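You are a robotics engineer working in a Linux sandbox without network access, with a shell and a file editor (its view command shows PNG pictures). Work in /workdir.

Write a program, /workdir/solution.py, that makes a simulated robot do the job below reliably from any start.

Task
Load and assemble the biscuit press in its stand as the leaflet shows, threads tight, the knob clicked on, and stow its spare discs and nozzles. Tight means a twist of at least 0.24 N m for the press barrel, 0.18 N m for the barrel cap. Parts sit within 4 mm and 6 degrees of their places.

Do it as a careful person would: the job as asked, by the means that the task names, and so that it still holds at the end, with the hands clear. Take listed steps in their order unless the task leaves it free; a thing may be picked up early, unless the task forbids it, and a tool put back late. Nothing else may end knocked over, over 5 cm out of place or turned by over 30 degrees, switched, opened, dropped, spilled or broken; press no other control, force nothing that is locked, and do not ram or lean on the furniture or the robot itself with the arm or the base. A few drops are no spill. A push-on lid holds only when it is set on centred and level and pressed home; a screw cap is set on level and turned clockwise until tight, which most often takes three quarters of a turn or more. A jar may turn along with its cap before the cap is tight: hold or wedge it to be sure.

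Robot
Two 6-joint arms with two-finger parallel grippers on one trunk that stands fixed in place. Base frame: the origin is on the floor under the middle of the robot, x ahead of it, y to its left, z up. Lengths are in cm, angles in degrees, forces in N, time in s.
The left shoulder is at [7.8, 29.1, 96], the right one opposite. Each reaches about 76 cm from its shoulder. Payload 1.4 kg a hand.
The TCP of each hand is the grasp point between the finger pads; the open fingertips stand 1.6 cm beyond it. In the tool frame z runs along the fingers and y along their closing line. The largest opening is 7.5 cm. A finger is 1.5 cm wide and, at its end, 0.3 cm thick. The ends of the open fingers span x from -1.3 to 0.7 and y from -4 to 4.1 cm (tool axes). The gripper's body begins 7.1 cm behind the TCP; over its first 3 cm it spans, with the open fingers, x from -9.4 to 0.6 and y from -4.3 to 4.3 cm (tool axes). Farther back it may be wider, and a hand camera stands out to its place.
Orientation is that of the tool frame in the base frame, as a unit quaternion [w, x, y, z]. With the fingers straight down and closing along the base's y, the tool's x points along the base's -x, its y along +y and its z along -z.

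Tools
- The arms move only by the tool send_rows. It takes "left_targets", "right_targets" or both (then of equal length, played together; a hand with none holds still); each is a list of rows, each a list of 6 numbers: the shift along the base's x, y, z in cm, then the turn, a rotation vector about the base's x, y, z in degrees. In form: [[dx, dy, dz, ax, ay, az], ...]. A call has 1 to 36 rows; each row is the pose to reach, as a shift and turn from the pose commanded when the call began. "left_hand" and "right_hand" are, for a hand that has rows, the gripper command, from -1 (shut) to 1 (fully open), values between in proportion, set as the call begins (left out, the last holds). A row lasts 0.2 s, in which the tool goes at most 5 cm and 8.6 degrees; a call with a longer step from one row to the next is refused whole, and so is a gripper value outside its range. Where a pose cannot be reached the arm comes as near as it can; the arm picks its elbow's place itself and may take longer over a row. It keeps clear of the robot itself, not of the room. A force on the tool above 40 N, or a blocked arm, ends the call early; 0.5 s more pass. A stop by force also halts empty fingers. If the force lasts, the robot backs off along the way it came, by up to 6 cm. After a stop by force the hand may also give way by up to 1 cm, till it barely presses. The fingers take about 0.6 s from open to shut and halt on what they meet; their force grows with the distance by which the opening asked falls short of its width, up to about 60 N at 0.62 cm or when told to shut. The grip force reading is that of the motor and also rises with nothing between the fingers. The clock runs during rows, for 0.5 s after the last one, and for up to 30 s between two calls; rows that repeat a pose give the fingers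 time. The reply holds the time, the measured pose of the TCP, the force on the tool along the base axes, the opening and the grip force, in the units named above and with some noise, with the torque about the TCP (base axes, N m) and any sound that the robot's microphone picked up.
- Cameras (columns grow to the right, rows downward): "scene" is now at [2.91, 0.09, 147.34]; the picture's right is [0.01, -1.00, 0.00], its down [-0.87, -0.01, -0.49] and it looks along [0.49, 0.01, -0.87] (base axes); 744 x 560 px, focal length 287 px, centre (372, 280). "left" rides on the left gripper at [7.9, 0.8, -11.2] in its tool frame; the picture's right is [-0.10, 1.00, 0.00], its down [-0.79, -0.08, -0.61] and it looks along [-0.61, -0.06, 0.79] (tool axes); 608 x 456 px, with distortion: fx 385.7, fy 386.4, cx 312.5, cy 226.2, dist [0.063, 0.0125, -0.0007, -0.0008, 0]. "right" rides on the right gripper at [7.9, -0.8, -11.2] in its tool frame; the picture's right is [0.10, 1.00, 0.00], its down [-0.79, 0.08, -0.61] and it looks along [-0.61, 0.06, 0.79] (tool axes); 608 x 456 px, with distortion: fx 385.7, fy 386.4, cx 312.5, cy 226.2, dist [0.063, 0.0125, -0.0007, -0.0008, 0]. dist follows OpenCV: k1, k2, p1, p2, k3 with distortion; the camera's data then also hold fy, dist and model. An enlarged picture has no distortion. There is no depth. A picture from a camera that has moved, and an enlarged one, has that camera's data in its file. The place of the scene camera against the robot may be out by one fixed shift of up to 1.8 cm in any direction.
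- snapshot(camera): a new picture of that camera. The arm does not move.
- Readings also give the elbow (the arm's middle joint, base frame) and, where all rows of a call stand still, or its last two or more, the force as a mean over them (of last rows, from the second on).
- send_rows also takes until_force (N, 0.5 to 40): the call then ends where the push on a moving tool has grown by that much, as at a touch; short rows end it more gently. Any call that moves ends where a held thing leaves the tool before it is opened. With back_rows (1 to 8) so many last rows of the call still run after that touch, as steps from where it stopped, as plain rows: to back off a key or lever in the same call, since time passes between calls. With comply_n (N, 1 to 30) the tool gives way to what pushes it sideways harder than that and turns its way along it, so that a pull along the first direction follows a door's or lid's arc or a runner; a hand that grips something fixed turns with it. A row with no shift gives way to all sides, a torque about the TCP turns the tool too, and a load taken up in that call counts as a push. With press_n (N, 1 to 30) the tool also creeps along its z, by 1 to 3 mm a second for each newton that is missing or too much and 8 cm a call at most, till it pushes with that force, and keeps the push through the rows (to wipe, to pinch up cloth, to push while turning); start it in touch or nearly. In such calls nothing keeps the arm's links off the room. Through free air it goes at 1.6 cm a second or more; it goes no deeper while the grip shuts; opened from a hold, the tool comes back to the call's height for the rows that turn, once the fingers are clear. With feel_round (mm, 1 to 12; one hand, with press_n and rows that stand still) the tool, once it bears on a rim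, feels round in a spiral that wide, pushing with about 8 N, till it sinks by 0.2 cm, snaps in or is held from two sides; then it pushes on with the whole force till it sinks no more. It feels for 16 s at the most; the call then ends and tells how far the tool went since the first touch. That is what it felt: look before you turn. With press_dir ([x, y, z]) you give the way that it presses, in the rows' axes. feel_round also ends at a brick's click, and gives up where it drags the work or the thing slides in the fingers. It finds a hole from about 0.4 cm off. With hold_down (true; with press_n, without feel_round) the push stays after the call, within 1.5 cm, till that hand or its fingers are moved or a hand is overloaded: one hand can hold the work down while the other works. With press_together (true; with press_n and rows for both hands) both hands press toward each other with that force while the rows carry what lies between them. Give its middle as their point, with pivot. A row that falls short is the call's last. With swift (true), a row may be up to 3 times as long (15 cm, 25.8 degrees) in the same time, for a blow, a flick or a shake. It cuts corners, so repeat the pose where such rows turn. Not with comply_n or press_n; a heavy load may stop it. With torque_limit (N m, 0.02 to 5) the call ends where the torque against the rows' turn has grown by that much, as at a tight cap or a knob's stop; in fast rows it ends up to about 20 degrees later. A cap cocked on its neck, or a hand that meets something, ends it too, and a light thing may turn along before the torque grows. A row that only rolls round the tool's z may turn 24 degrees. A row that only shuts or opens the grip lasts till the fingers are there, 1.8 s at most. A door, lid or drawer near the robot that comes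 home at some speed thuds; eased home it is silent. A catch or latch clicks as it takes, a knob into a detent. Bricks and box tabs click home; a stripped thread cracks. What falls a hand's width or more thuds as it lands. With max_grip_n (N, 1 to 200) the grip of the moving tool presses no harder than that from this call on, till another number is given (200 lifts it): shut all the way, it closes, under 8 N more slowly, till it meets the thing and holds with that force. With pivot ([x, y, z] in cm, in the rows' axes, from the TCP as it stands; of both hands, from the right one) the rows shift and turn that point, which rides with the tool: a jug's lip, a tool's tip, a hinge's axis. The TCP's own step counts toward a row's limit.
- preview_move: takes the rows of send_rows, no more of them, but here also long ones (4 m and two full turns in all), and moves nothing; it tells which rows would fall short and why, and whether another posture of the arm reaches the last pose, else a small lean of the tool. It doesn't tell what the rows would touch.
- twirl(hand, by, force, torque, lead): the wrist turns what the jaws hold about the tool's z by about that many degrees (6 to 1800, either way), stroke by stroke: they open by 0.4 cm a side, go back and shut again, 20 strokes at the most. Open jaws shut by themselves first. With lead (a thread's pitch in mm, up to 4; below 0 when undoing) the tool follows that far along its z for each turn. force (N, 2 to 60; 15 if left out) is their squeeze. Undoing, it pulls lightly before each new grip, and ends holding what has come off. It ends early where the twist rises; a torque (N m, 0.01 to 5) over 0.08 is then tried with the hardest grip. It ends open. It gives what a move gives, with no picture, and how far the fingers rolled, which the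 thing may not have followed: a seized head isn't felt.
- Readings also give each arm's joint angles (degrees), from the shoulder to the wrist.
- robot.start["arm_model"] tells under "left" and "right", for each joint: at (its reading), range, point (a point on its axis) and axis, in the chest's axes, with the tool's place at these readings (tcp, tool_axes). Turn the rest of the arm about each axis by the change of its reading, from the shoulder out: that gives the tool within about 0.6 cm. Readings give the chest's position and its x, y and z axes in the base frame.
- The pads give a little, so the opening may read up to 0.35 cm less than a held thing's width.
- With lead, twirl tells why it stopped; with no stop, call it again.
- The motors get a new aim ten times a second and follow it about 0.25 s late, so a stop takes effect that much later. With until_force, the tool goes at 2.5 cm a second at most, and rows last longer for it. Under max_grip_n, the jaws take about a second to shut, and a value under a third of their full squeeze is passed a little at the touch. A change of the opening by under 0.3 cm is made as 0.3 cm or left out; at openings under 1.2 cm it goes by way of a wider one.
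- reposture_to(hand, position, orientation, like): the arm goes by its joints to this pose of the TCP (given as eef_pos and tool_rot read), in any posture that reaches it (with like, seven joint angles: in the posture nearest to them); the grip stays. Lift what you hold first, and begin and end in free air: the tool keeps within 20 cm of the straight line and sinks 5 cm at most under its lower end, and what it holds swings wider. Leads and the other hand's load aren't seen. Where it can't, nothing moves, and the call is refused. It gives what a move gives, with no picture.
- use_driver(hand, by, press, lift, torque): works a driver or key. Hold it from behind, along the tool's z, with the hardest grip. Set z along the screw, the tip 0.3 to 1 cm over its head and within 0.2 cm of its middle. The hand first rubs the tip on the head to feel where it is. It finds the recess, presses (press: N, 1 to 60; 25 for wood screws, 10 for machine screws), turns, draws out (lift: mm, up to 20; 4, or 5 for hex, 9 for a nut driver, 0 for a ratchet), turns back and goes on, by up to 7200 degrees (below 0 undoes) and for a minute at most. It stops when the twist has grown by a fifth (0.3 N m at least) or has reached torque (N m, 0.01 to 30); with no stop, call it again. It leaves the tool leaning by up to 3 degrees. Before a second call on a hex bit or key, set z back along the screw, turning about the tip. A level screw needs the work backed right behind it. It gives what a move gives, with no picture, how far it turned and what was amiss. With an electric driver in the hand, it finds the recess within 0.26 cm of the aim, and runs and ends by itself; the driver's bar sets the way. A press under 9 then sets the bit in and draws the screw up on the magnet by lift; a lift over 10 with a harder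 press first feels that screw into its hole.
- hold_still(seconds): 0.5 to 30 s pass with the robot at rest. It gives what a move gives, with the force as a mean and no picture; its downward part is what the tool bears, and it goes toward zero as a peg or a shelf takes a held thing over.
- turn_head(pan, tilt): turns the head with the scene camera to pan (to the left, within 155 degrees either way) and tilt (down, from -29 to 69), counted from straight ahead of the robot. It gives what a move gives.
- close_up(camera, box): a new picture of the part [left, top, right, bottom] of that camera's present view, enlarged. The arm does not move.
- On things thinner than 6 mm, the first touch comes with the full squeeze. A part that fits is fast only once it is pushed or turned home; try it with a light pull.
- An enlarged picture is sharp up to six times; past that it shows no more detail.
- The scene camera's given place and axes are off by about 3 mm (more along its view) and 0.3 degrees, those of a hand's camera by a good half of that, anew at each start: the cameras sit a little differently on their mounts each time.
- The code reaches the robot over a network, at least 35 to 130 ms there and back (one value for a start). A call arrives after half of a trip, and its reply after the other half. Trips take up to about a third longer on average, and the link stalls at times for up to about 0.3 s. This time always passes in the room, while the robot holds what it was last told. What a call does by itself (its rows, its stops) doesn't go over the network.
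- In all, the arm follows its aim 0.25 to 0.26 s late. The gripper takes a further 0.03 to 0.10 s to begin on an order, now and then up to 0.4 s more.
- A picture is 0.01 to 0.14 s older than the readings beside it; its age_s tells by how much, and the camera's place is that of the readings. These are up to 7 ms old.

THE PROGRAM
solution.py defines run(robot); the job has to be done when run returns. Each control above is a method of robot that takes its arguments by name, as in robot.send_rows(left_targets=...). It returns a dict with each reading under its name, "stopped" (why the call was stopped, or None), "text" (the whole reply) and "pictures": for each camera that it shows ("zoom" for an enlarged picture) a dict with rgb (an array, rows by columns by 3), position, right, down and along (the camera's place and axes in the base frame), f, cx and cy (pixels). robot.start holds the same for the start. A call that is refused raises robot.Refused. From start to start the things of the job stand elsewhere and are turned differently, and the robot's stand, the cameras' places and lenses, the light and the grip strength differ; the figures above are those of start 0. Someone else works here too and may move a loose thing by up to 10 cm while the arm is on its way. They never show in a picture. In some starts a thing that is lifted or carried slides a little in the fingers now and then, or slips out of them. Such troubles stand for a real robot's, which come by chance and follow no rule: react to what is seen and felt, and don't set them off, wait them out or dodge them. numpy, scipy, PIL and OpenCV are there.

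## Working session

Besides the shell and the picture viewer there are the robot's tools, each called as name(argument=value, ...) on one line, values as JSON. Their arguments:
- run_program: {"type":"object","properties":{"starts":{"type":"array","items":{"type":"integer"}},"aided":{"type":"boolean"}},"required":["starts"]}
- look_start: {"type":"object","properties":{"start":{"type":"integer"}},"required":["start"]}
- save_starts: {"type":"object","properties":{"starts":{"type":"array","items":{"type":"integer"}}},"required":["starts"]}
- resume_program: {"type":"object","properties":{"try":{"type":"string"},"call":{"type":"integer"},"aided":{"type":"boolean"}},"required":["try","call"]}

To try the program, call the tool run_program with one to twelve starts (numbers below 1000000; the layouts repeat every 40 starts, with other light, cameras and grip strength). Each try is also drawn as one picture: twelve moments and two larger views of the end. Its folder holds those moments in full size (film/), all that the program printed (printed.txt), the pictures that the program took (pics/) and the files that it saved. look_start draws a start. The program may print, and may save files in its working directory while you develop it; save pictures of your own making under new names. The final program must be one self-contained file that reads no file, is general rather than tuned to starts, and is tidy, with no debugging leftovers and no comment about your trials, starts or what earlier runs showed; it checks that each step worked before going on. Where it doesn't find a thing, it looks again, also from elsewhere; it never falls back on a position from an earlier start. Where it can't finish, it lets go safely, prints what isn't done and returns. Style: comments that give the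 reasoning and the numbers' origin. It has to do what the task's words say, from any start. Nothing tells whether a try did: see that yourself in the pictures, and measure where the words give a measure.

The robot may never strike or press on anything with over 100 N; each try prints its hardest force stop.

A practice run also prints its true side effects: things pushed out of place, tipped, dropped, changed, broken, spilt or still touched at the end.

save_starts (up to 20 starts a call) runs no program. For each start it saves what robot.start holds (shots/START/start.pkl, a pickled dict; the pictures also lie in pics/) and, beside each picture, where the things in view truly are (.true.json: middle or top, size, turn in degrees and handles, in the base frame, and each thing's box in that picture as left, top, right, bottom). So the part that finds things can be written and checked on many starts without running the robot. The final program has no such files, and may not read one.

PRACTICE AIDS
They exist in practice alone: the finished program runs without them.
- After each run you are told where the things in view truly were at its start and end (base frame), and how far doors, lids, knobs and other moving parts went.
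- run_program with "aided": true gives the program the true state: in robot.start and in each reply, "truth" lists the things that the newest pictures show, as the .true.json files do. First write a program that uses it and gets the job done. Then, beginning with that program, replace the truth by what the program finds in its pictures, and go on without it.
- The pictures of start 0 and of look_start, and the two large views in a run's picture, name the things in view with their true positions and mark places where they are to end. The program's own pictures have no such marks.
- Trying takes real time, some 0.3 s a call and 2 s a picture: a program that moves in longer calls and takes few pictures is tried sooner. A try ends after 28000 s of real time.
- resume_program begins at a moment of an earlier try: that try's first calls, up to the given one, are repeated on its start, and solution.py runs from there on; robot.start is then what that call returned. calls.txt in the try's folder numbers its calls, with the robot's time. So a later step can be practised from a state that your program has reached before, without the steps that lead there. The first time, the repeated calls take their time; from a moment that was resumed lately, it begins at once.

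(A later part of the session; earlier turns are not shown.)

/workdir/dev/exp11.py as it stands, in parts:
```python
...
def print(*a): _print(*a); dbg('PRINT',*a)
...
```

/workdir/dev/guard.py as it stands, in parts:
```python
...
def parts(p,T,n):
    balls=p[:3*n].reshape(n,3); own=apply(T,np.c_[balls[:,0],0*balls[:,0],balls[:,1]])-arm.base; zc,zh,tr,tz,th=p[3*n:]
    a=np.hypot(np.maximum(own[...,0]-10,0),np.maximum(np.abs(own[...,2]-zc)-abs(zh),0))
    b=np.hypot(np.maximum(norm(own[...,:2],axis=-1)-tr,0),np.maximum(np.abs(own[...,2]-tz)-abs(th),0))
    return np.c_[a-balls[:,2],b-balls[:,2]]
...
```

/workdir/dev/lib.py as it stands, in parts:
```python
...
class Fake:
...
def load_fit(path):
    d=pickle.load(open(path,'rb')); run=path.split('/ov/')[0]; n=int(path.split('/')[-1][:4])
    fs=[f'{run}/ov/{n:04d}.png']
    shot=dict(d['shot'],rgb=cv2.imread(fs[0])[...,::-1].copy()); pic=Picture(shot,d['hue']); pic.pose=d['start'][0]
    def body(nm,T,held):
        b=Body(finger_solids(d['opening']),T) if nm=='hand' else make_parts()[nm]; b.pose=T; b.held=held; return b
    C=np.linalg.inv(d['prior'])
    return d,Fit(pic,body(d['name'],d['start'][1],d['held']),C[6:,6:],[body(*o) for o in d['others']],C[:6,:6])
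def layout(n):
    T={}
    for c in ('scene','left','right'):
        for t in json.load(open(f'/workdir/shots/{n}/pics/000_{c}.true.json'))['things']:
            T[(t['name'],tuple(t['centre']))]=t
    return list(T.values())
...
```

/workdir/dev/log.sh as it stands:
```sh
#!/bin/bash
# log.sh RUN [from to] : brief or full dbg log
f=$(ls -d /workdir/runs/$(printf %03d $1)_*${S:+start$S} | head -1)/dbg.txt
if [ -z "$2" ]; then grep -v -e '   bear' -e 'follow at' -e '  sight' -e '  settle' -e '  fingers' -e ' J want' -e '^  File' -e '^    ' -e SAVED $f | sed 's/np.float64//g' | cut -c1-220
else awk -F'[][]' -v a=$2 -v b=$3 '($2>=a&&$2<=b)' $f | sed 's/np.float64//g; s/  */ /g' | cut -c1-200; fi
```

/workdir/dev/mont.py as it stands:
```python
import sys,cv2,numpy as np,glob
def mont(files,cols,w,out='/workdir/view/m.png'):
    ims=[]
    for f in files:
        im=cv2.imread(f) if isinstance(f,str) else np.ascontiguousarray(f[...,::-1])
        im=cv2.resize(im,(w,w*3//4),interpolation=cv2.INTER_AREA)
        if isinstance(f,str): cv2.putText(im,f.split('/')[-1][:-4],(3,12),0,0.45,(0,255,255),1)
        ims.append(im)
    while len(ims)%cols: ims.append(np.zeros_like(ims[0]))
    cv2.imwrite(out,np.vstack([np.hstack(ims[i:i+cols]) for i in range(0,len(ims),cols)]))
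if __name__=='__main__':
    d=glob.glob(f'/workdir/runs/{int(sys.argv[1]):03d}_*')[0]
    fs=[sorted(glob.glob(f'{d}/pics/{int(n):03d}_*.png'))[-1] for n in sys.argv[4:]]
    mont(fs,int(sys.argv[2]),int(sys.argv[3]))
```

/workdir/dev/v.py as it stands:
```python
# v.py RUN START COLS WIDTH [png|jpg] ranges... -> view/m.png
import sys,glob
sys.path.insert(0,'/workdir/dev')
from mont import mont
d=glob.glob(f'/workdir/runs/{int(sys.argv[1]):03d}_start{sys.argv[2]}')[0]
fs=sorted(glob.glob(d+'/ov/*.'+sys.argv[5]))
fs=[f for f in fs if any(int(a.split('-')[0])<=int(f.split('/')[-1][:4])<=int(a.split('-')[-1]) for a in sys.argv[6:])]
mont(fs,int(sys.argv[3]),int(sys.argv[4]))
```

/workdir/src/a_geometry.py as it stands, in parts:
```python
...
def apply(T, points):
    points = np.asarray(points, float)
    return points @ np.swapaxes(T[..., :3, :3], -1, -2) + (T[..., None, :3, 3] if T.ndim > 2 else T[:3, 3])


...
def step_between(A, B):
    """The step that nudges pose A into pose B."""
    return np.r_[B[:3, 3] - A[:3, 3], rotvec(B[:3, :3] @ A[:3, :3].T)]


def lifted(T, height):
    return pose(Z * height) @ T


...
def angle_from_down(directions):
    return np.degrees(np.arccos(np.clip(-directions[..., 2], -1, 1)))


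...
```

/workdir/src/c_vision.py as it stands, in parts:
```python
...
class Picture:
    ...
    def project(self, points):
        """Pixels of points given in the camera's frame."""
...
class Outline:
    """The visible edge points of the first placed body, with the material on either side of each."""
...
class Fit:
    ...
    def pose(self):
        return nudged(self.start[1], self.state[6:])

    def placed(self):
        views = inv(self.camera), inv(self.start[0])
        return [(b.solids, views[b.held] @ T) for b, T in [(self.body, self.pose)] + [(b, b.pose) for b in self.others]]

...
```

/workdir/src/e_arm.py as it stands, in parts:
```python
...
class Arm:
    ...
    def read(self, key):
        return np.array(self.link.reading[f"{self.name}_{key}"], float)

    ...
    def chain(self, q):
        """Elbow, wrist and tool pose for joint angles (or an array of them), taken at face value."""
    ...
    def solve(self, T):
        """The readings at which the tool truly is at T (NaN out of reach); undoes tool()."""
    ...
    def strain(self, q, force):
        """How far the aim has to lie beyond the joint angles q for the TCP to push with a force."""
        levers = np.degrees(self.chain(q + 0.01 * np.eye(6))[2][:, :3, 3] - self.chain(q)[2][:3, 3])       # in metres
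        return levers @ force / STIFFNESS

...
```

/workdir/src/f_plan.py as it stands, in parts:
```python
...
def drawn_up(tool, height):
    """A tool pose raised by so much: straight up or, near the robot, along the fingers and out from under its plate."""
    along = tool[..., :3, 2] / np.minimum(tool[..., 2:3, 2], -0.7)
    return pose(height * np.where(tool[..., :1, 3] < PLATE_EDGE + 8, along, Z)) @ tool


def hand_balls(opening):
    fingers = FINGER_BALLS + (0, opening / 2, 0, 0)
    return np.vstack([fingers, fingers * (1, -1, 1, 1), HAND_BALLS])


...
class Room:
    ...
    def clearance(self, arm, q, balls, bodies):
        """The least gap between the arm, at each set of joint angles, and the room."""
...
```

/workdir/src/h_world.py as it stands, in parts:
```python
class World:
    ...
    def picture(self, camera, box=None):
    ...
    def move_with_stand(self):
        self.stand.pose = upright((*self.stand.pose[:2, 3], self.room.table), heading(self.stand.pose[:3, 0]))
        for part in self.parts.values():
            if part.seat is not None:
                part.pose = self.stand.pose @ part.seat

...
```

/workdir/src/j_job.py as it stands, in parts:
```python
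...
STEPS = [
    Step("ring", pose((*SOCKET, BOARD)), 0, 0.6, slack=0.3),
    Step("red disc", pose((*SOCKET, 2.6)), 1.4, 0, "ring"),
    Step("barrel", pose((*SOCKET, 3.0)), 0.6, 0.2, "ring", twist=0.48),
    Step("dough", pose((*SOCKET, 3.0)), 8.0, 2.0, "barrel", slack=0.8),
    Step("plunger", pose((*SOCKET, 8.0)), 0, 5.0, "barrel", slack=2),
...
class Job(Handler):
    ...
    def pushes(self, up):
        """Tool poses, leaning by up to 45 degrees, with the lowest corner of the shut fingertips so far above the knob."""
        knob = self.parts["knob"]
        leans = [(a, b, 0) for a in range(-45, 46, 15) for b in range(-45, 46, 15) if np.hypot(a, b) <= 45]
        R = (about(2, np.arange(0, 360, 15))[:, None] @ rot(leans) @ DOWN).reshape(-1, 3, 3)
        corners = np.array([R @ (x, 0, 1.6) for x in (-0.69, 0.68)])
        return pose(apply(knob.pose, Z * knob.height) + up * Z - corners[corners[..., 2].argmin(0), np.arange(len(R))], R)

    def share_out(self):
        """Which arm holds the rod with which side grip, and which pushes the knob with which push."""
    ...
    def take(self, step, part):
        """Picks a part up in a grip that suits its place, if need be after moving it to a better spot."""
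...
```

```bash
cd /workdir && S=3 dev/log.sh 46 100 158 | cut -c1-150; python3 dev/v.py 46 3 3 520 jpg 104-143
```

```text
[101] sight_load barrel True sc 0.37 col 0.61 seen 75 cam [-0. 0. 0. 0. 0. -0.] body [ 0.26 -0.24 -0.35 3.06 -2.18 -0.38]
[108] settle 7 calls, miss [-0.34 -0.06 -0.03] [-0.26 1.2 0.03]
[109] follow at [32.46 18.22 74.45] miss [-0.46 -0.17 -0.12 -0.12 -0.05 0.15] F [ 2.1 1.1 -0.7]
[110] follow at [32.66 18.18 74.89] miss [-0.55 -0.12 -0.3 -0.05 0.46 0.01] F [ 1. 0. -0.1]
[110] lower 1.869569761299644 0.0s
[111] fingers 5.9 -> 5.9 0.2
[113] fingers 6.4 -> 6.4 0.1
[115] sight barrel True sc 0.48 col 0.56 seen 67 cam [-0.04 -0.06 -0.15 0.33 -0.09 -0. ] body [-0.2 -0.02 0.01 -0.24 0.05 0.49]
[117] settle 2 calls, miss [ 0.1 0.01 -0.2 ] [-0.08 -0.11 -0.08]
[119] sight barrel True sc 0.37 col 0.57 seen 72 cam [-0.01 -0.02 0.03 0.2 0. -0. ] body [ 0.02 -0.06 -0. -0.22 -0. 0.01]
[122] settle 3 calls, miss [ 0.01 0.02 -0.13] [0.1 0.05 0.03]
[123] fingers 0 -> 4.33 21.4
[124] take ('left', (0.0), 'tilt', (0.0)) 4.6s
[126] sight stand True sc 0.73 col 0.93 seen 118 cam [ 0.01 -0.09 -0.14 0.3 0.38 0.11] body [ 0.02 0.02 0. -0. -0. -0.1 ]
[126] sight ring True sc 0.52 col 0.79 seen 24 cam [-0.02 -0.01 0. -0.01 0. -0.05] body [ 0.01 0. -0. -0.01 -0. 0.04]
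[126] sight_load barrel True sc 0.32 col 0.55 seen 66 cam [ 0. -0. 0. -0. 0. 0.] body [-0.01 0.04 -0.27 0.45 0.43 -0.02]
[128] settle 2 calls, miss [-0. -0.07 0.23] [-0.24 -0.1 -0.02]
[129] sight stand True sc 0.71 col 0.92 seen 130 cam [ 0.03 -0.02 -0.07 0.1 0.18 0. ] body [ 0.02 -0.01 0. -0. -0. 0.01]
[129] sight ring True sc 0.50 col 0.79 seen 22 cam [-0.04 0.01 0. -0. 0.01 -0.04] body [ 0.02 -0.01 -0.01 -0.03 0.01 0.03]
[129] sight_load barrel True sc 0.25 col 0.47 seen 66 cam [ 0. 0. -0. 0. -0. -0.] body [-0.06 -0.07 0.06 -0.87 0.73 0.06]
[131] settle 2 calls, miss [0.1 0.01 0.25] [ 0.44 -0.59 0.17]
[132] follow at [34.53 -6.66 77.35] miss [ 0.01 0.13 -0.06 0.11 0.07 0.1 ] F [ 0.1 -0.6 3.2]
[133] follow at [34.67 -6.63 77.34] miss [-0.1 0.08 -0.27 0.19 0.27 -0. ] F [-0.2 0.9 2.3]
[134] follow at [34.77 -6.63 77.34] miss [-0.18 0.07 -0.62 0.27 0.32 -0.1 ] F [-0.4 0.1 3.9]
[134] lower 0.4134847590212871 0.0s
[137] sight stand True sc 0.76 col 0.92 seen 126 cam [ 0.06 -0. -0.05 0.17 -0. 0.01] body [-0.09 -0.07 0. -0. -0. -0.17]
[137] sight ring False sc 0.21 col 0.67 seen 20 cam [ 0.07 -0.03 0.01 -0. -0.04 0.01] body [-0.05 0.02 0. -0.04 -0.01 0.07]
[137] sight_load barrel True sc 0.28 col 0.56 seen 65 cam [ 0. 0. 0. -0. -0. 0.] body [-0.29 -0.09 -0.07 -0.39 1.36 -0.01]
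[142] settle 5 calls, miss [ 0.04 -0.03 -0.09] [-0.04 -0.14 0. ]
[143] sight stand True sc 0.75 col 0.92 seen 129 cam [ 0.01 -0.02 0. -0.01 0.11 -0. ] body [ 0.03 0.03 -0. -0. -0. 0.03]
[143] sight ring False sc 0.15 col 0.71 seen 22 cam [-0.02 0. 0. -0. -0. 0.01] body [ 0.01 -0. -0. -0.03 0.03 -0.03]
[143] sight_load barrel True sc 0.23 col 0.46 seen 67 cam [-0. 0. 0. 0. 0. -0.] body [-0. -0.01 -0.01 -0.29 -0.08 0.03]
[144] settle 1 calls, miss [ 0.06 0.01 -0.12] [ 0.26 -0.05 -0. ]
[144] PRINT At the barrel: the ring is not seen in its place.
[148] sight_load barrel True sc 0.47 col 0.66 seen 65 cam [-0. 0. -0. 0. -0. 0.] body [ 0.01 -0.01 0.01 -0.36 0.14 -0.07]
[155] settle 7 calls, miss [ 0.03 -0.02 -0.6 ] [-0.09 -0.01 0.08]
[156] follow at [32.39 18.17 74.74] miss [ 0.06 -0.04 -0.32 -0.11 -0.13 0. ] F [-0.5 0.7 4.3]
[157] follow at [32.44 18.14 74.73] miss [ 0.02 -0.02 -0.61 -0.07 -0.04 0. ] F [-0.3 0.3 5.3]
[157] lower 1.698288641634548 0.0s
[158] fingers 5.91 -> 5.91 0.1
```

View /workdir/view/m.png

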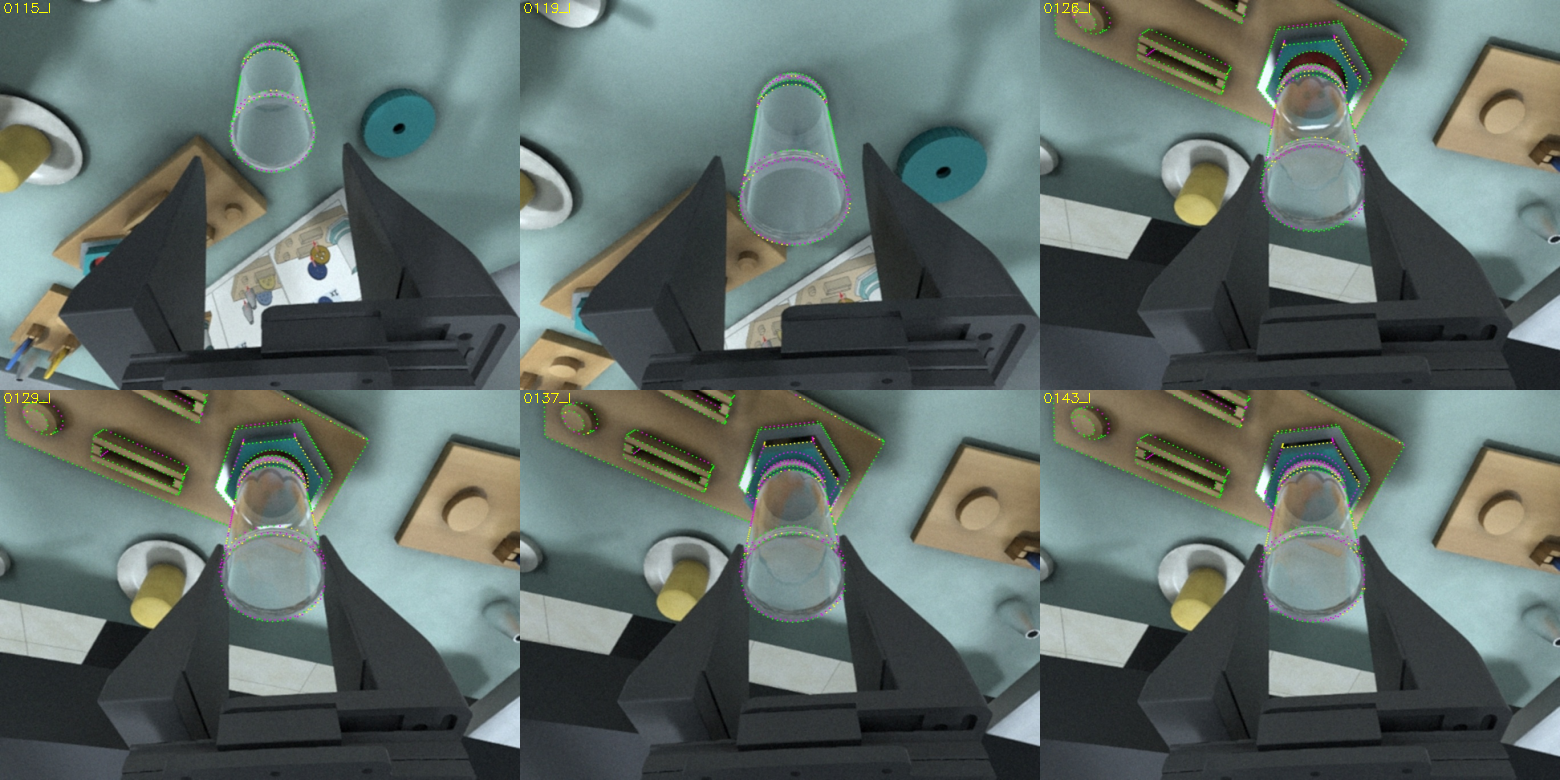

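```bash
cd /workdir && cat dev/lib.py | head -70; cat > dev/hb.py <<'E'
# hb.py RUN... : believed vs true position of the barrel relative to the stand, for every barrel fit
import sys,glob,pickle,numpy as np
np.set_printoptions(precision=2,suppress=True)
name=sys.argv[1]; tn={'barrel':'press barrel','cap':'barrel cap','knob':'plunger knob','plunger':'plunger','dough':'chilled dough roll'}[name]; h={'barrel':5,'cap':.75,'knob':1.45,'plunger':4.6,'dough':2.43}[name]
for a in sys.argv[2:]:
  for d in sorted(glob.glob(f'/workdir/runs/{a}*')):
    print(d[-12:])
    for f in sorted(glob.glob(d+'/ov/*.pkl')):
        p=pickle.load(open(f,'rb'))
        if p['name']!=name or not p['truth']: continue
        t={x['name']:x for x in p['truth']}
        if tn not in t: continue
        if 'press stand' in t: off=p['stand'][:3,3]+(0,0,1.9)-np.array(t['press stand']['centre'])
        T=p['result'][1]; mid=T[:3,3]+h*T[:3,2]; S=p['start'][1]; mid0=S[:3,3]+h*S[:3,2]
        c=np.array(t[tn]['centre'])
        try: print(' ',f[-10:-4],'held' if p['held'] else '    ',f"{p['score']:.2f}",'true',c,'tilt',t[tn]['tilt'],'| before',mid0-off-c,'after',mid-off-c,f'tilt {np.degrees(np.arccos(T[2,2])):.1f}')
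        except NameError: pass
E
python3 dev/hb.py barrel 046_start3 046_start19 | head -70
```

```text
import glob,pickle,sys,time,json
for _f in sorted(glob.glob('/workdir/src/[a-z]_*.py')): exec(compile(open(_f).read(),_f,'exec'))
sys.path.insert(0,'/workdir/dev')
from mont import mont
np.set_printoptions(precision=2,suppress=True,linewidth=200)
exec(open('/workdir/dev/draw.py').read())
class Fake:
    def __init__(s,n): s.start=pickle.load(open(f'/workdir/shots/{n}/start.pkl','rb'))
def load_log(n): return pickle.load(open(glob.glob(f'/workdir/runs/{n:03d}_*')[0]+'/log.pkl','rb'))
def load_fit(path):
    d=pickle.load(open(path,'rb')); run=path.split('/ov/')[0]; n=int(path.split('/')[-1][:4])
    fs=[f'{run}/ov/{n:04d}.png']
    shot=dict(d['shot'],rgb=cv2.imread(fs[0])[...,::-1].copy()); pic=Picture(shot,d['hue']); pic.pose=d['start'][0]
    def body(nm,T,held):
        b=Body(finger_solids(d['opening']),T) if nm=='hand' else make_parts()[nm]; b.pose=T; b.held=held; return b
    C=np.linalg.inv(d['prior'])
    return d,Fit(pic,body(d['name'],d['start'][1],d['held']),C[6:,6:],[body(*o) for o in d['others']],C[:6,:6])
def layout(n):
    T={}
    for c in ('scene','left','right'):
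        for t in json.load(open(f'/workdir/shots/{n}/pics/000_{c}.true.json'))['things']:
            T[(t['name'],tuple(t['centre']))]=t
    return list(T.values())
def stand_of(n):
    t=[t for t in layout(n) if t['name']=='press stand']
    return upright((*t[0]['centre'][:2],73),t[0]['yaw']) if t else None
s/046_start3
  0088_0      0.61 true [54.8 24.3 75.3] tilt 90 | before [ 0.01 -0.14  0.18] after [ 0.22 -0.01  0.04] tilt 86.5
  0090_0      0.23 true [54.8 24.3 75.3] tilt 90 | before [ 0.22 -0.01  0.04] after [ 0.32 -0.19  0.03] tilt 86.9
  0095_0      0.10 true [54.8 24.3 75.3] tilt 90 | before [ 0.32 -0.19  0.03] after [ 0.32 -0.19  0.03] tilt 86.9
  0101_0 held 0.37 true [31.7 16.8 79.8] tilt 4 | before [0.09 0.41 0.51] after [ 0.16 -0.1   0.15] tilt 3.8
  0115_0      0.48 true [33.  17.4 78. ] tilt 0 | before [-0.01  0.08  0.  ] after [-0.21  0.08  0.01] tilt 0.2
  0119_0      0.37 true [33.  17.4 78. ] tilt 0 | before [-0.21  0.08  0.01] after [-0.19  0.04  0.01] tilt 0.5
  0126_2 held 0.32 true [34.4 -7.3 82.8] tilt 1 | before [0.13 0.04 0.69] after [0.17 0.03 0.42] tilt 1.4
  0129_2 held 0.25 true [34.5 -7.2 81.9] tilt 1 | before [0.24 0.08 0.34] after [0.24 0.09 0.4 ] tilt 1.1
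  0137_2 held 0.28 true [34.7 -7.1 83.2] tilt 1 | before [0.39 0.05 0.4 ] after [ 0.23 -0.    0.33] tilt 1.6
  0143_2 held 0.23 true [34.5 -7.3 82.3] tilt 2 | before [0.33 0.06 0.32] after [0.32 0.07 0.31] tilt 0.3
  0148_0 held 0.47 true [33.2 17.3 80.5] tilt 1 | before [-0.13  0.15  0.07] after [-0.11  0.17  0.08] tilt 1.0
  0171_1      0.06 true [33.  17.5 79.4] tilt 0 | before [  1.88 -24.76   2.2 ] after [  1.88 -24.76   2.2 ] tilt 0.0
  0173_1      0.05 true [33.  17.5 79.4] tilt 0 | before [  1.88 -24.76   2.2 ] after [  1.88 -24.76   2.2 ] tilt 0.0
  0175_1      0.04 true [33.  17.5 79.4] tilt 0 | before [  1.9  -24.76   2.2 ] after [  1.9  -24.76   2.2 ] tilt 0.0
/046_start38
  0083_0      0.65 true [50.3 11.9 75.3] tilt 90 | before [-0.    0.13  0.06] after [-0.13  0.12 -0.39] tilt 91.8
  0085_0      0.34 true [50.3 11.9 75.3] tilt 90 | before [-0.13  0.12 -0.39] after [ 0.04  0.3  -0.33] tilt 91.1
  0090_0      0.17 true [50.3 11.9 75.3] tilt 90 | before [ 0.04  0.3  -0.33] after [ 0.04  0.3  -0.33] tilt 91.1
  0094_0 held 0.33 true [ 42.1 -10.3  80.5] tilt 1 | before [-0.13 -0.3   0.13] after [-0.25 -0.36  0.42] tilt 1.5
  0110_0      0.49 true [ 42.3 -10.7  78. ] tilt 0 | before [-0.03 -0.21  0.  ] after [-0.53  0.28  0.01] tilt 0.5
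  0112_0      0.34 true [ 42.3 -10.7  78. ] tilt 0 | before [-0.53  0.28  0.01] after [-0.24  0.24 -0.01] tilt 0.5
  0115_0      0.31 true [ 42.3 -10.7  78. ] tilt 0 | before [-0.24  0.24 -0.01] after [-0.36  0.41 -0.02] tilt 0.4
  0120_2 held 0.42 true [46.5 -1.6 84.1] tilt 0 | before [ 0.1   0.1  -0.37] after [ 0.11  0.14 -0.37] tilt 0.5
  0128_2 held 0.39 true [53.1 -1.  82.6] tilt 1 | before [ 0.05  0.05 -0.3 ] after [ 0.12  0.06 -0.39] tilt 0.5
  0133_1      0.09 true [58.2  2.8 77.4] tilt 119 | before [-4.91 -3.89  4.2 ] after [-4.91 -3.89  4.2 ] tilt 0.0
  0135_1      0.05 true [58.2  2.8 77.4] tilt 119 | before [-4.91 -3.89  4.2 ] after [-4.91 -3.89  4.2 ] tilt 0.0
  0137_1      0.22 true [58.2  2.8 77.4] tilt 119 | before [-4.91 -3.89  4.2 ] after [-5.15 -3.73  4.42] tilt 2.7
/046_start19
  0090_0      0.32 true [39.1 23.8 75.3] tilt 90 | before [ 0.05 -0.15  0.15] after [-0.15  0.18  0.06] tilt 87.0
  0092_0      0.20 true [39.1 23.8 75.3] tilt 90 | before [-0.15  0.18  0.06] after [-0.15  0.18  0.06] tilt 87.0
  0095_0      0.16 true [39.1 23.8 75.3] tilt 90 | before [-0.15  0.18  0.06] after [-0.15  0.18  0.06] tilt 87.0
  0101_0 held 0.32 true [ 47.  -28.3  80.6] tilt 3 | before [-0.12 -0.62 -0.53] after [-0.2  -0.53 -0.61] tilt 3.0
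  0111_0      0.49 true [ 47.6 -28.4  78. ] tilt 0 | before [-0.26 -0.73  0.  ] after [-0.06 -0.71 -0.01] tilt 0.8
  0114_0      0.39 true [ 47.6 -28.4  78. ] tilt 0 | before [-0.06 -0.71 -0.01] after [-0.05 -0.65 -0.  ] tilt 1.1
  0119_2 held 0.27 true [30.2  5.5 83.6] tilt 2 | before [-0.26  0.04  0.31] after [-0.23 -0.    0.31] tilt 1.5
  0121_2 held 0.29 true [30.6  4.9 82. ] tilt 2 | before [-0.2  -0.03  0.25] after [-0.2  -0.03  0.26] tilt 0.5
  0131_2 held 0.30 true [30.8  4.9 83.6] tilt 1 | before [-0.27 -0.04  0.29] after [-0.25 -0.03  0.29] tilt 0.3
  0136_2 held 0.27 true [30.5  4.9 82.3] tilt 2 | before [-0.22  0.02  0.24] after [-0.23  0.02  0.25] tilt 0.4
  0142_2 held 0.30 true [30.8  5.  83.7] tilt 1 | before [-0.28 -0.    0.26] after [-0.26  0.    0.24] tilt 0.2
  0146_2 held 0.28 true [30.7  5.  82.3] tilt 2 | before [-0.3  -0.04  0.28] after [-0.32 -0.05  0.3 ] tilt 0.1
  0156_0 held 0.46 true [ 47.3 -28.5  80.2] tilt 1 | before [ 0.03 -0.57  0.18] after [ 0.03 -0.58  0.16] tilt 1.6
  0176_0      0.48 true [ 47.5 -28.4  78. ] tilt 0 | before [ 0.06 -0.11  0.01] after [ 0.04 -0.48  0.01] tilt 1.4
  0180_0      0.38 true [ 47.5 -28.4  78. ] tilt 0 | before [ 0.04 -0.48  0.01] after [-0.03 -0.41  0.  ] tilt 1.6
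  0186_2 held 0.24 true [30.2  5.4 83.8] tilt 2 | before [-0.4  -0.03  0.23] after [-0.26 -0.05  0.27] tilt 1.1
  0190_2 held 0.26 true [30.6  4.9 82.1] tilt 1 | before [-0.27 -0.01  0.23] after [-0.29 -0.01  0.26] tilt 0.1
  0198_2 held 0.27 true [30.6  5.  83.6] tilt 1 | before [-0.26 -0.04  0.21] after [-0.25 -0.04  0.19] tilt 0.2
  0201_2 held 0.26 true [30.6  4.9 82.4] tilt 1 | before [-0.27 -0.03  0.24] after [-0.27 -0.03  0.24] tilt 0.0
  0210_1      0.34 true [30.4  5.  81.6] tilt 0 | before [-0.02 -0.01  0.  ] after [-0.19  0.03  0.1 ] tilt 1.0
  0272_1      0.31 true [30.4  5.1 81. ] tilt 0 | before [-0.   -0.01  0.  ] after [-0.18 -0.09  0.2 ] tilt 1.4
  0301_1      0.44 true [30.4  5.1 81. ] tilt 0 | before [-0.01 -0.01  0.  ] after [-0.17  0.13  0.3 ] tilt 1.4
  0303_1      0.28 true [30.4  5.1 81. ] tilt 0 | before [-0.01 -0.01  0.  ] after [-0.11 -0.09  0.15] tilt 0.7
  0339_1      0.43 true [30.5  5.  81. ] tilt 0 | before [-0.11  0.09  0.  ] after [-0.24  0.21  0.33] tilt 1.6
  0341_1      0.30 true [30.5  5.  81. ] tilt 0 | before [-0.11  0.09  0.  ] after [-0.17 -0.03  0.21] tilt 0.9
  0370_1      0.41 true [30.5  5.  81. ] tilt 0 | before [-0.1   0.09  0.  ] after [0.03 0.18 0.15] tilt 0.8
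  0404_1      0.32 true [30.5  5.  81. ] tilt 0 | before [-0.11  0.09  0.  ] after [-0.18  0.03  0.2 ] tilt 0.6
  0433_1      0.39 true [30.5  5.  81. ] tilt 0 | before [-0.09  0.09  0.  ] after [0.05 0.19 0.22] tilt 0.8
```

```bash
cd /workdir && cat dev/draw.py; python3 - <<'E'
exec(open('/workdir/dev/lib.py').read())
print([t for t in layout(3) if 'barrel' in t['name'] or 'ring' in t['name']])
ims=[]
for p in ('046_start19/ov/0146_2','046_start19/ov/0210_1','046_start38/ov/0128_2'):
    d,f=load_fit('/workdir/runs/'+p+'.pkl'); f.state=d['state']
    px=f.picture.project(apply(f.placed()[0][1],f.body.corners)); c=(px.min(0)+px.max(0))/2; h=np.ptp(px,axis=0).max()/2+12
    im=np.asarray(f.picture.shot['rgb']); s=760/(2*h)
    M=np.array([[s,0,-s*(c[0]-h*0.68)],[0,s,-s*(c[1]-h)]]); big=cv2.warpAffine(im,M,(520,760),flags=cv2.INTER_CUBIC)
    o=Outline(f.picture,f.placed()); b2=big.copy()
    for q in o.pixels: cv2.circle(b2,tuple((M@np.r_[q,1]).round().astype(int).tolist()),1,(255,0,0),-1)
    ims.append(np.vstack([big,b2]))
cv2.imwrite('/workdir/view/m.png',np.hstack(ims)[...,::-1])
E
```

```text
def overlay(fits,scale=1,crop=True,pad=30):
    pic=fits[0].picture
    im=cv2.resize(np.asarray(pic.shot['rgb'],np.uint8),None,fx=scale,fy=scale,interpolation=cv2.INTER_CUBIC); allp=[]
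    for f in fits:
        o=Outline(pic,f.placed())
        if not len(o.points): continue
        off,mer=o.candidates(pic,3); ok=(mer*(abs(off)<1.3)).max(1)
        for p,k in zip(o.pixels,ok):
            cv2.circle(im,tuple(int(v) for v in np.round(((p+.5)*scale-.5)*8)),6,(0,255,0) if k>0.5 else (255,255,0) if k>0.15 else (255,0,255),-1,cv2.LINE_AA,3)
        allp.append(o.pixels)
    if crop and allp:
        P=np.vstack(allp);c=(P.min(0)+P.max(0))/2;w=max(np.ptp(P[:,0])/2+pad,(np.ptp(P[:,1])/2+pad)*4/3)
        im=cv2.getRectSubPix(im,(int(2*w*scale),int(1.5*w*scale)),tuple(float(v) for v in c*scale))
    return im
TRUE_NAMES={'press stand':['stand'],'six-sided end ring':['ring'],'chilled dough roll':['dough'],'plunger':['plunger'],'piping nozzle':['first nozzle','second nozzle'],'press barrel':['barrel'],'barrel cap':['cap'],'plunger knob':['knob'],'saucer':['saucer'],'drying block':['drying block'],'pattern disc':['red disc','blue disc','yellow disc']}
def truth_error(part,truth):
    c=[np.array(t['centre']) for t in truth if part.name in TRUE_NAMES.get(t['name'],[])]
    return min((part.middle-x for x in c),key=norm) if c else np.full(3,np.nan)
[{'name': 'six-sided end ring', 'centre': [27.5, 24.7, 73.8], 'size': [5.6, 6.5, 1.6], 'yaw': -46.0, 'tilt': 0, 'foot_top_z': [73.0, 74.6]}, {'name': 'press barrel', 'centre': [54.8, 24.3, 75.3], 'size': [4.5, 4.5, 10.0], 'yaw': -87.0, 'tilt': 90, 'foot_top_z': [73.0, 77.5], 'box': [574, 315, 629, 360]}, {'name': 'barrel cap', 'centre': [43.1, 21.8, 73.7], 'size': [5.4, 5.4, 1.5], 'yaw': 58.0, 'tilt': 0, 'foot_top_z': [73.0, 74.5], 'box': [607, 226, 627, 270]}]
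```

View /workdir/view/m.png

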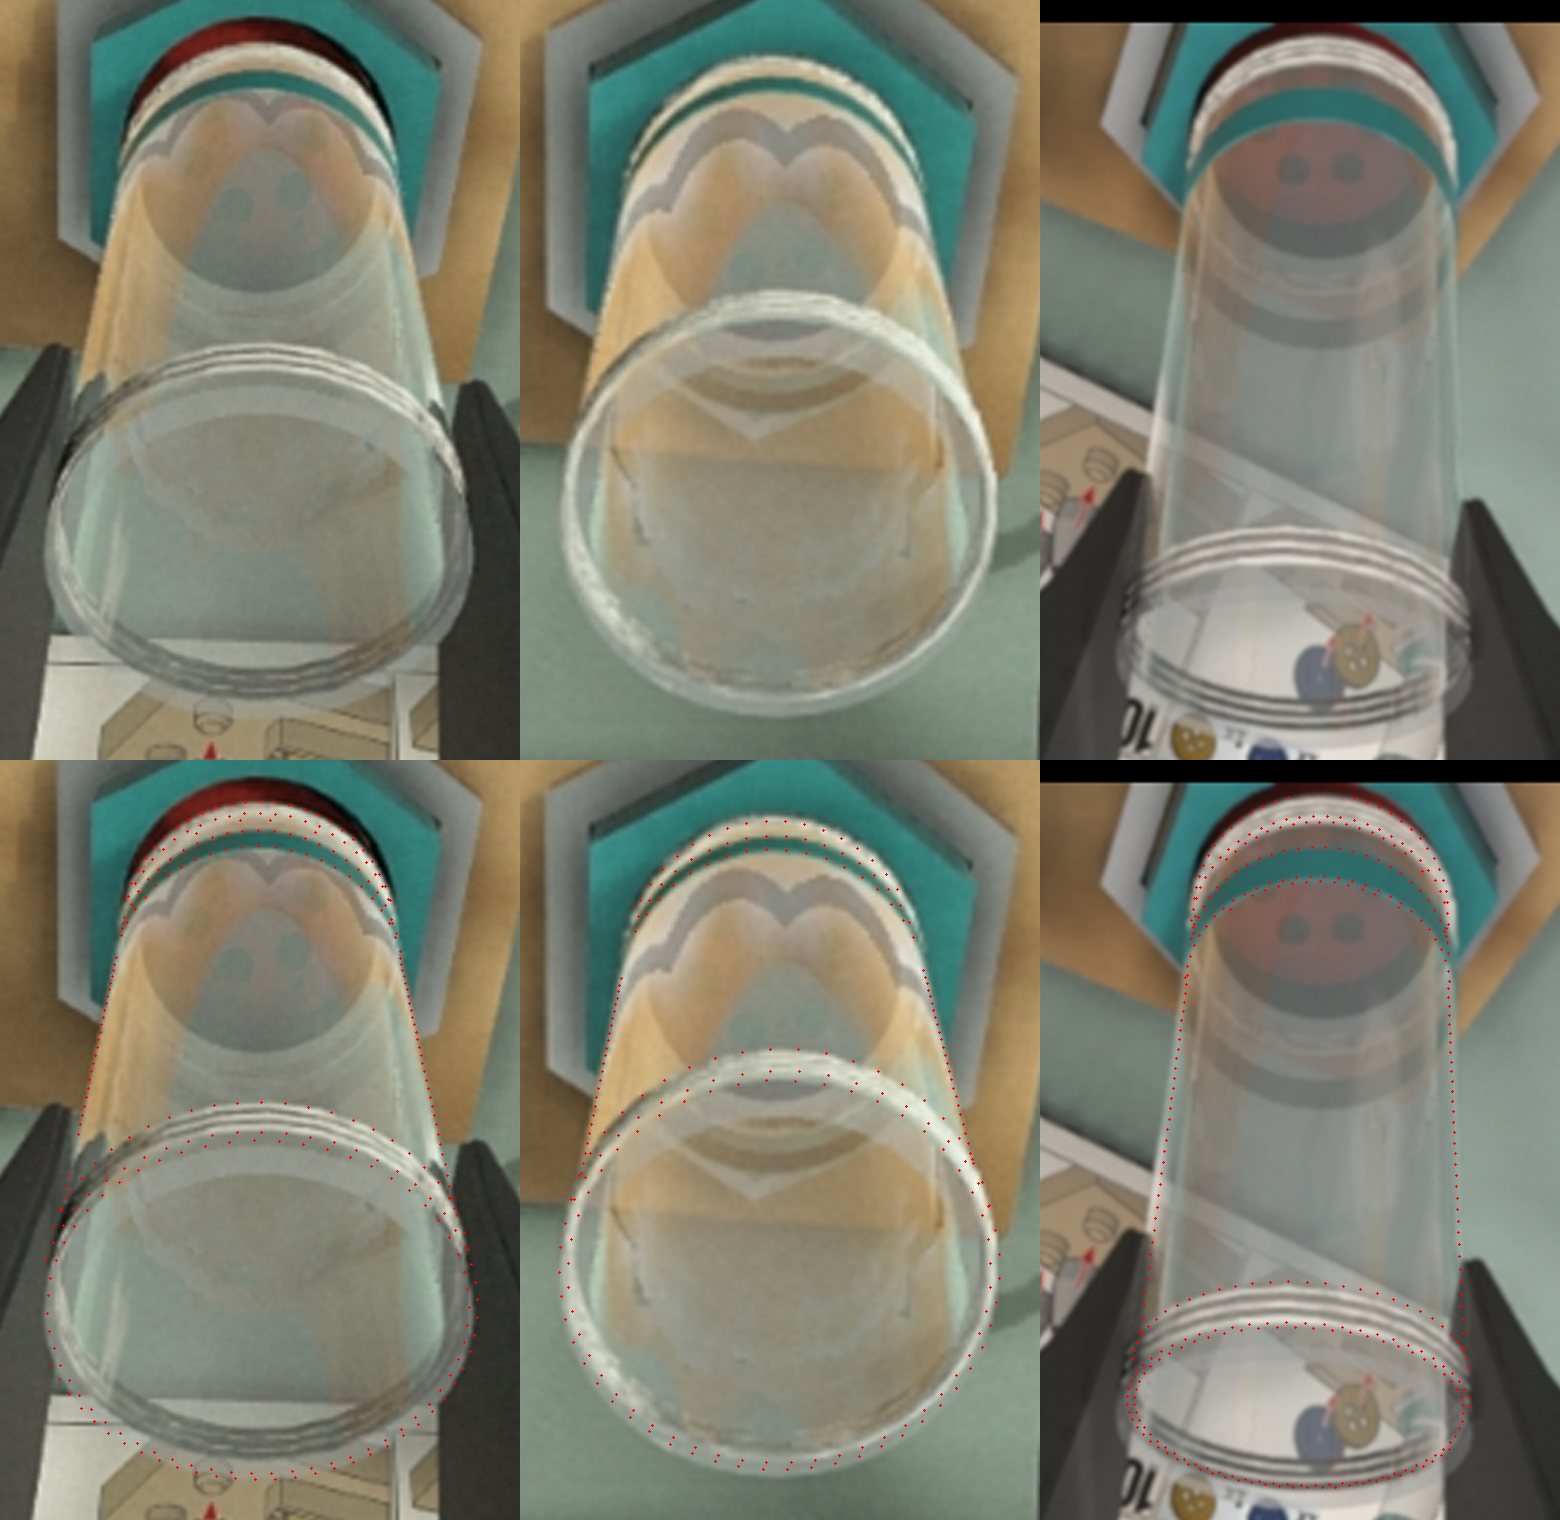

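```bash
cd /workdir && S=19 dev/log.sh 46 273 290 | cut -c1-150; cat dev/guard.py | head -40; cat dev/plans.py; ls runs/046_start19/*.pkl runs/046_start3/*.pkl
```

```text
[273] fingers 5.5 -> 5.59 0.1
[275] sight dough False sc 0.01 col 0.11 seen 22 cam [-0.06 -0.02 0.03 -0.07 0.06 0. ] body [ 2.92 1.37 -0. 0.06 -0.02 -0.14]
[277] sight dough True sc 0.65 col 0.96 seen 23 cam [ 0.01 0.01 -0.19 0.21 -0.19 0. ] body [-0.04 -0.53 0.01 -0.13 0.13 -1.13]
[279] sight dough False sc 0.00 col 0.10 seen 21 cam [-0.05 -0.16 -0.04 -0.05 0. 0.02] body [ 0.17 0.36 0. -0.02 0.01 0.01]
[287] PRINT At the dough: the left hand does not get where it should.
exec(open('/workdir/dev/lib.py').read())
import re
from scipy.optimize import least_squares
o=pickle.load(open('/workdir/runs/045_start19/prev.pkl','rb')); arm=World(Fake(19)).arms[1]
B,FREE=[],[]
for Q,t in o:
    m=re.search(r'\(row (\d+): (.*?); short by ([\d.]+) cm and ([\d.]+) deg',t)
    if not m: FREE.append(Q[-1]); continue
    k=int(m[1])-1
    if k<7: continue
    s=min(float(m[3])/0.3,2); B.append(Q[k]+(Q[k-1]-Q[k])*s)
B,FREE=np.array(B),np.array(FREE); print(len(B),len(FREE))
def old(q):
    own=apply(arm.chain(q)[2],GUARD_BALLS[:,:3])-arm.base
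    a=np.hypot(np.maximum(own[...,0]-8,0),own[...,2]+10); b=np.hypot(np.maximum(norm(own[...,:2],axis=-1)-5,0),np.maximum(np.abs(own[...,2]+5)-2,0))
    return (np.minimum(a,b)-GUARD_BALLS[:,3]).min(1)
TB,TF=arm.chain(B)[2],arm.chain(FREE)[2]
def parts(p,T,n):
    balls=p[:3*n].reshape(n,3); own=apply(T,np.c_[balls[:,0],0*balls[:,0],balls[:,1]])-arm.base; zc,zh,tr,tz,th=p[3*n:]
    a=np.hypot(np.maximum(own[...,0]-10,0),np.maximum(np.abs(own[...,2]-zc)-abs(zh),0))
    b=np.hypot(np.maximum(norm(own[...,:2],axis=-1)-tr,0),np.maximum(np.abs(own[...,2]-tz)-abs(th),0))
    return np.c_[a-balls[:,2],b-balls[:,2]]
if __name__=='__main__':
    print('old',np.percentile(old(B),[1,5,25,50,75,95,99]))
    rng=np.random.default_rng(0)
    for n in (3,4,5):
        best=None
        for trial in range(8):
            p=np.r_[(np.array([(-1,-6,7.3),(-4.1,-11.3,9.6),(8.3,-12,2.8),(0,0,3),(-4,-20,6)])[:n]+rng.normal(0,1.2,(n,3))).ravel(),-10,1,6,-5,2]
            r=least_squares(lambda p:np.r_[parts(p,TB,n).min(1),np.minimum(parts(p,TF,n).min(1),0)],p,loss='soft_l1',f_scale=0.15)
            if best is None or r.cost<best.cost: best=r
        g=parts(best.x,TB,n); print(n,best.x[:3*n].reshape(n,3).round(2).tolist(),best.x[3*n:],np.bincount(g.argmin(1)),np.percentile(g.min(1),[1,5,25,50,75,95,99]))
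exec(open('/workdir/dev/lib.py').read())
import os
NAMES={'press stand':'stand','six-sided end ring':'ring','chilled dough roll':'dough','plunger':'plunger','press barrel':'barrel','barrel cap':'cap','plunger knob':'knob','saucer':'saucer','drying block':'drying block'}
def world(n,err=None):
    if os.path.exists(f'/workdir/surv/{n}.pkl'):
        j=Job(Fake(n)); st=pickle.load(open(f'/workdir/surv/{n}.pkl','rb')); j.room.__dict__.update(st['room']); j.note='real'
        for k,d in st['parts'].items(): j.parts[k].__dict__.update(d); j.parts[k].carrier=j.parts.get(d['carrier'])
        for a in j.arms: a.error[8]=j.room.table-73
        return j
    f=Fake(n); j=Job(f); j.room.table=73.0; noz=['first nozzle','second nozzle']; L=layout(n)
    for t in L:
        nm=NAMES.get(t['name']) or (noz.pop(0) if t['name']=='piping nozzle' and noz else None)
        if not nm: continue
        p=j.parts[nm]; base=upright((*t['centre'][:2],73),t['yaw'])
        if nm=='barrel':
            pic=Picture(f.start['pictures']['scene']); opts=[]
            for by in (0,90,180,270):
                T=base@upright((0,0,0),by)@p.laid_out; T[:2,3]+=np.array(t['centre'][:2])-apply(T,Z*5)[:2]
                opts.append((Fit(pic,Body(p.solids,T),lying(1.5,3),[]).slide(2.5).refine().score,by,T))
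            sc,by,p.pose=max(opts,key=lambda o:o[0]); j.note=f'[by{by} {sc:.2f}]'
        elif nm=='dough': p.pose=base@p.laid_out
        else: p.pose=base
    r=j.parts['drying block']
    if r.pose is not None:
        j.parts['red disc'].pose=r.pose@pose((*PEDESTAL,2.2)); j.parts['blue disc'].pose=r.pose@on_edge(*BLOCK_SLOTS[0],1.2); j.parts['yellow disc'].pose=r.pose@on_edge(*BLOCK_SLOTS[1],1.2)
    j.overview=Picture(f.start['pictures']['scene']); chart_table(j.room,j.overview,j.room.bodies())
    j.room.bare=np.maximum(j.room.bare,np.where((np.arange(190)[:,None]*.5+5<45)&(np.arange(190)[:,None]*.5+5>20)&(np.abs(np.arange(320)*.5-75)<36),6,0))
    if err is not None:
        for a in j.arms: a.error[:6]=err.normal(0,2,6)
    return j
BY=0
def dry(j,out):
    for step in STEPS:
        p=j.parts[step.name]
        if p.pose is None: out.append(f'{step.name[:4]}:?'); continue
        got=[]
        def pick(part,g): got.append(g); part.carrier=None
        def set_down(arm,t): p.pose=t
        j.pick,j.set_down=pick,set_down
        try: j.take(step,p); out.append(f"{step.name[:4]}:"+'+'.join(f'{g.arm.name[0]}{g.cost:.0f}'+(f'R{angle(g.grip[:3,2],-Z):.0f}' if step.seat[2,2]<.5 and g.width>1 else '') for g in got))
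        except Failure as e: out.append(f'{step.name[:4]}:FAIL')
        p.seat=step.seat; j.move_with_stand()
        try:
            if step.twist: a,g,l=j.turning_range(p,p.pose); out.append(f'({a.name[0]}{l:.0f})')
            if step.click: h,g,pu,k=j.share_out(); out.append(f'({h.name[0]})')
        except Failure as e: out.append('(FAIL)')
if __name__=='__main__':
    for n in (map(int,sys.argv[1:]) if sys.argv[1:] else range(40)):
        t0=time.time(); j=world(n); out=[]
        if j.stand.pose is None: print(n,'no stand'); continue
        dry(j,out); print(n,getattr(j,'note',''),' '.join(o.split(':')[-1] if 'FAIL' not in o and '?' not in o else o for o in out),f'{time.time()-t0:.0f}s',flush=True)
runs/046_start19/state_17.pkl
runs/046_start19/state_272.pkl
runs/046_start19/state_56.pkl
runs/046_start19/state_87.pkl
runs/046_start3/state_17.pkl
runs/046_start3/state_48.pkl
runs/046_start3/state_84.pkl
```

```bash
cd /workdir && for s in 4 19 8 38 3 12; do f=$(ls runs/046_start$s/state_*.pkl | sort -t_ -k3 -n | head -1); cp $f surv/$s.pkl; done
cat >> dev/lib.py <<'E'
def from_state(path,n=0):
    j=Job(Fake(n)); st=pickle.load(open(path,'rb')); j.room.__dict__.update(st['room']); j.hues=st['hues']
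    for k,d in st['parts'].items(): j.parts[k].__dict__.update(d); j.parts[k].carrier=j.parts.get(d['carrier'])
    for a,d in zip(j.arms,st['arms']): a.__dict__.update(d); a.load=j.parts[d['load']] if d['load'] else None
    return j
E
python3 - <<'E'
exec(open('/workdir/dev/lib.py').read())
j=from_state('/workdir/runs/046_start19/state_272.pkl')
def pick(part,g):
    T=part.pose@g.grip; a=g.arm
    for h in (0,2.5,5): 
        q=a.solve(drawn_up(T,h)); print(a.name,h,q,drawn_up(T,h)[:3,3],'tilt',angle_from_down(T[:3,2]),T[:3,0],T[:3,2],j.room.clearance(a,q[None],hand_balls(5.5),[]))
    print(g.cost,a.error)
j.pick=pick
j.take(STEPS[3],j.parts['dough'])
j=from_state('/workdir/runs/046_start3/state_84.pkl')
def pick(part,g):
    global G; G=g
def sd(a,t):
    for h in (0,.8,2.5):
        T=lifted(t,h)@G.grip; q=a.solve(T); print(a.name,h,q,T[:3,3],T[:3,0],T[:3,2],j.room.clearance(a,q[None],hand_balls(4.4),[]))
    print(G.cost,a.error); j.parts['barrel'].pose=t
j.pick,j.set_down=pick,sd
j.take(STEPS[2],j.parts['barrel'])
j=from_state('/workdir/runs/046_start4/state_381.pkl'); k=j.parts['knob']; k.seat=STEPS[6].set_on; j.move_with_stand()
h,g,p,k=j.share_out(); T=j.pushes(0)[k]; q=p.solve(T); print(p.name,q,angle_from_down(T[:3,2]),T[:3,0],T[:3,2])
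for F in (20,24): s=p.strain(q,-F*Z); print(F,s,step_between(p.chain(q)[2],p.chain(q+s)[2]))
E
python3 dev/v.py 46 19 3 520 jpg 275-279; cat dev/exp17.py
```

```text
left 0 [ 57.56  36.35 108.76  41.24  80.6   56.52] [18.18 -0.14 78.02] tilt 7.609146936017724 [-0.99  0.    0.13] [-0.13 -0.   -0.99] [0.32]
left 2.5 [ 57.11  33.32 106.84  46.24  80.63  56.07] [18.52 -0.14 80.52] tilt 7.609146936017724 [-0.99  0.    0.13] [-0.13 -0.   -0.99] [0.23]
left 5 [ 56.67  30.72 104.37  51.37  80.66  55.63] [18.85 -0.14 83.02] tilt 7.609146936017724 [-0.99  0.    0.13] [-0.13 -0.   -0.99] [0.35]
0.7946408904848155 [-0.24 -0.69 -0.19 -1.39  2.49  0.31 -0.55  0.36  0.06 -0.05 -0.08  0.12  0.32 -0.41  0.08]
left 0 [-10.58  59.32 108.22  64.43  25.01  36.75] [32.21 19.21 82.35] [-0.04 -0.25  0.97] [-0.17 -0.95 -0.26] [1.05]
left 0.8 [-10.58  57.76 108.84  65.37  25.01  36.75] [32.21 19.21 83.15] [-0.04 -0.25  0.97] [-0.17 -0.95 -0.26] [1.85]
left 2.5 [-10.58  54.47 109.98  67.51  25.01  36.75] [32.21 19.21 84.85] [-0.04 -0.25  0.97] [-0.17 -0.95 -0.26] [3.55]
11.336889709172457 [ 0.16  0.41  0.14 -0.43  0.07 -2.27 -0.22  0.7   0.51  0.04  0.04 -0.14  0.02  0.71  0.03]
right [  50.04   47.73   57.18   41.99   97.16 -100.96] 33.541019662496836 [ 0.8  -0.54  0.25] [ 0.46  0.3  -0.83]
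20 [ 0.    8.32  5.53  6.41 -6.09  2.6 ] [ -5.15  -3.51 -13.12 -11.09  17.97  -0.01]
24 [ 0.    9.98  6.63  7.69 -7.31  3.12] [ -6.45  -4.51 -15.39 -13.31  21.59  -0.3 ]
import re
def run(robot):
    w=Job(robot); w.room.table=40.0; arm=w.arms[1]; w.arms[0].follow(np.linspace(w.arms[0].joints,PARKED,4)[1:])
    arm.follow([arm.solve(pose((34,-20,92),DOWN))],opening=5.0); rng=np.random.default_rng(1); out=[]; t0=time.time()
    while len(out)<900 and time.time()-t0<420:
        lean=rng.uniform(0,62); h=180+rng.uniform(-85,85) if rng.random()<0.8 else rng.uniform(0,360); d=about(2,h)@about(1,-lean)@(-Z)
        R=swing(-Z,d)@about(2,rng.choice([rng.uniform(0,360),h+180+rng.choice([0,180])+rng.normal(0,10)]))@DOWN
        y,z=rng.uniform(-42,8),rng.choice([rng.uniform(73.5,79),rng.uniform(79,95)],p=[.7,.3])
        xs=np.arange(40,6,-0.3); q=arm.solve(pose(np.c_[xs,0*xs+y,0*xs+z],R))
        ok=~np.isnan(q).any(1); ok[ok]=np.minimum(q[ok]-LOWEST,HIGHEST-q[ok]).min(1)>3
        if ok.sum()<20: continue
        g=np.full(len(q),np.nan); g[ok]=w.room.clearance(arm,q[ok],hand_balls(5),[])
        bad=np.flatnonzero(g<0)
        if not len(bad) or bad[0]<15 or bad[0]+15>len(q): continue
        idx=np.arange(bad[0]-15,bad[0]+15); idx=idx[ok[idx]]
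        if len(idx)<20 or np.diff(idx).max()>1: continue
        Q=np.vstack([np.linspace(arm.aim,q[idx[0]],7)[1:-1],q[idx]]); start=arm.chain(arm.aim)[2]
        try: r=robot.preview_move(right_targets=[step_between(start,t).tolist() for t in arm.chain(Q)[2]])
        except Exception as e: continue
        out.append((Q,r['text']))
    pickle.dump(out,open('prev.pkl','wb'))
```

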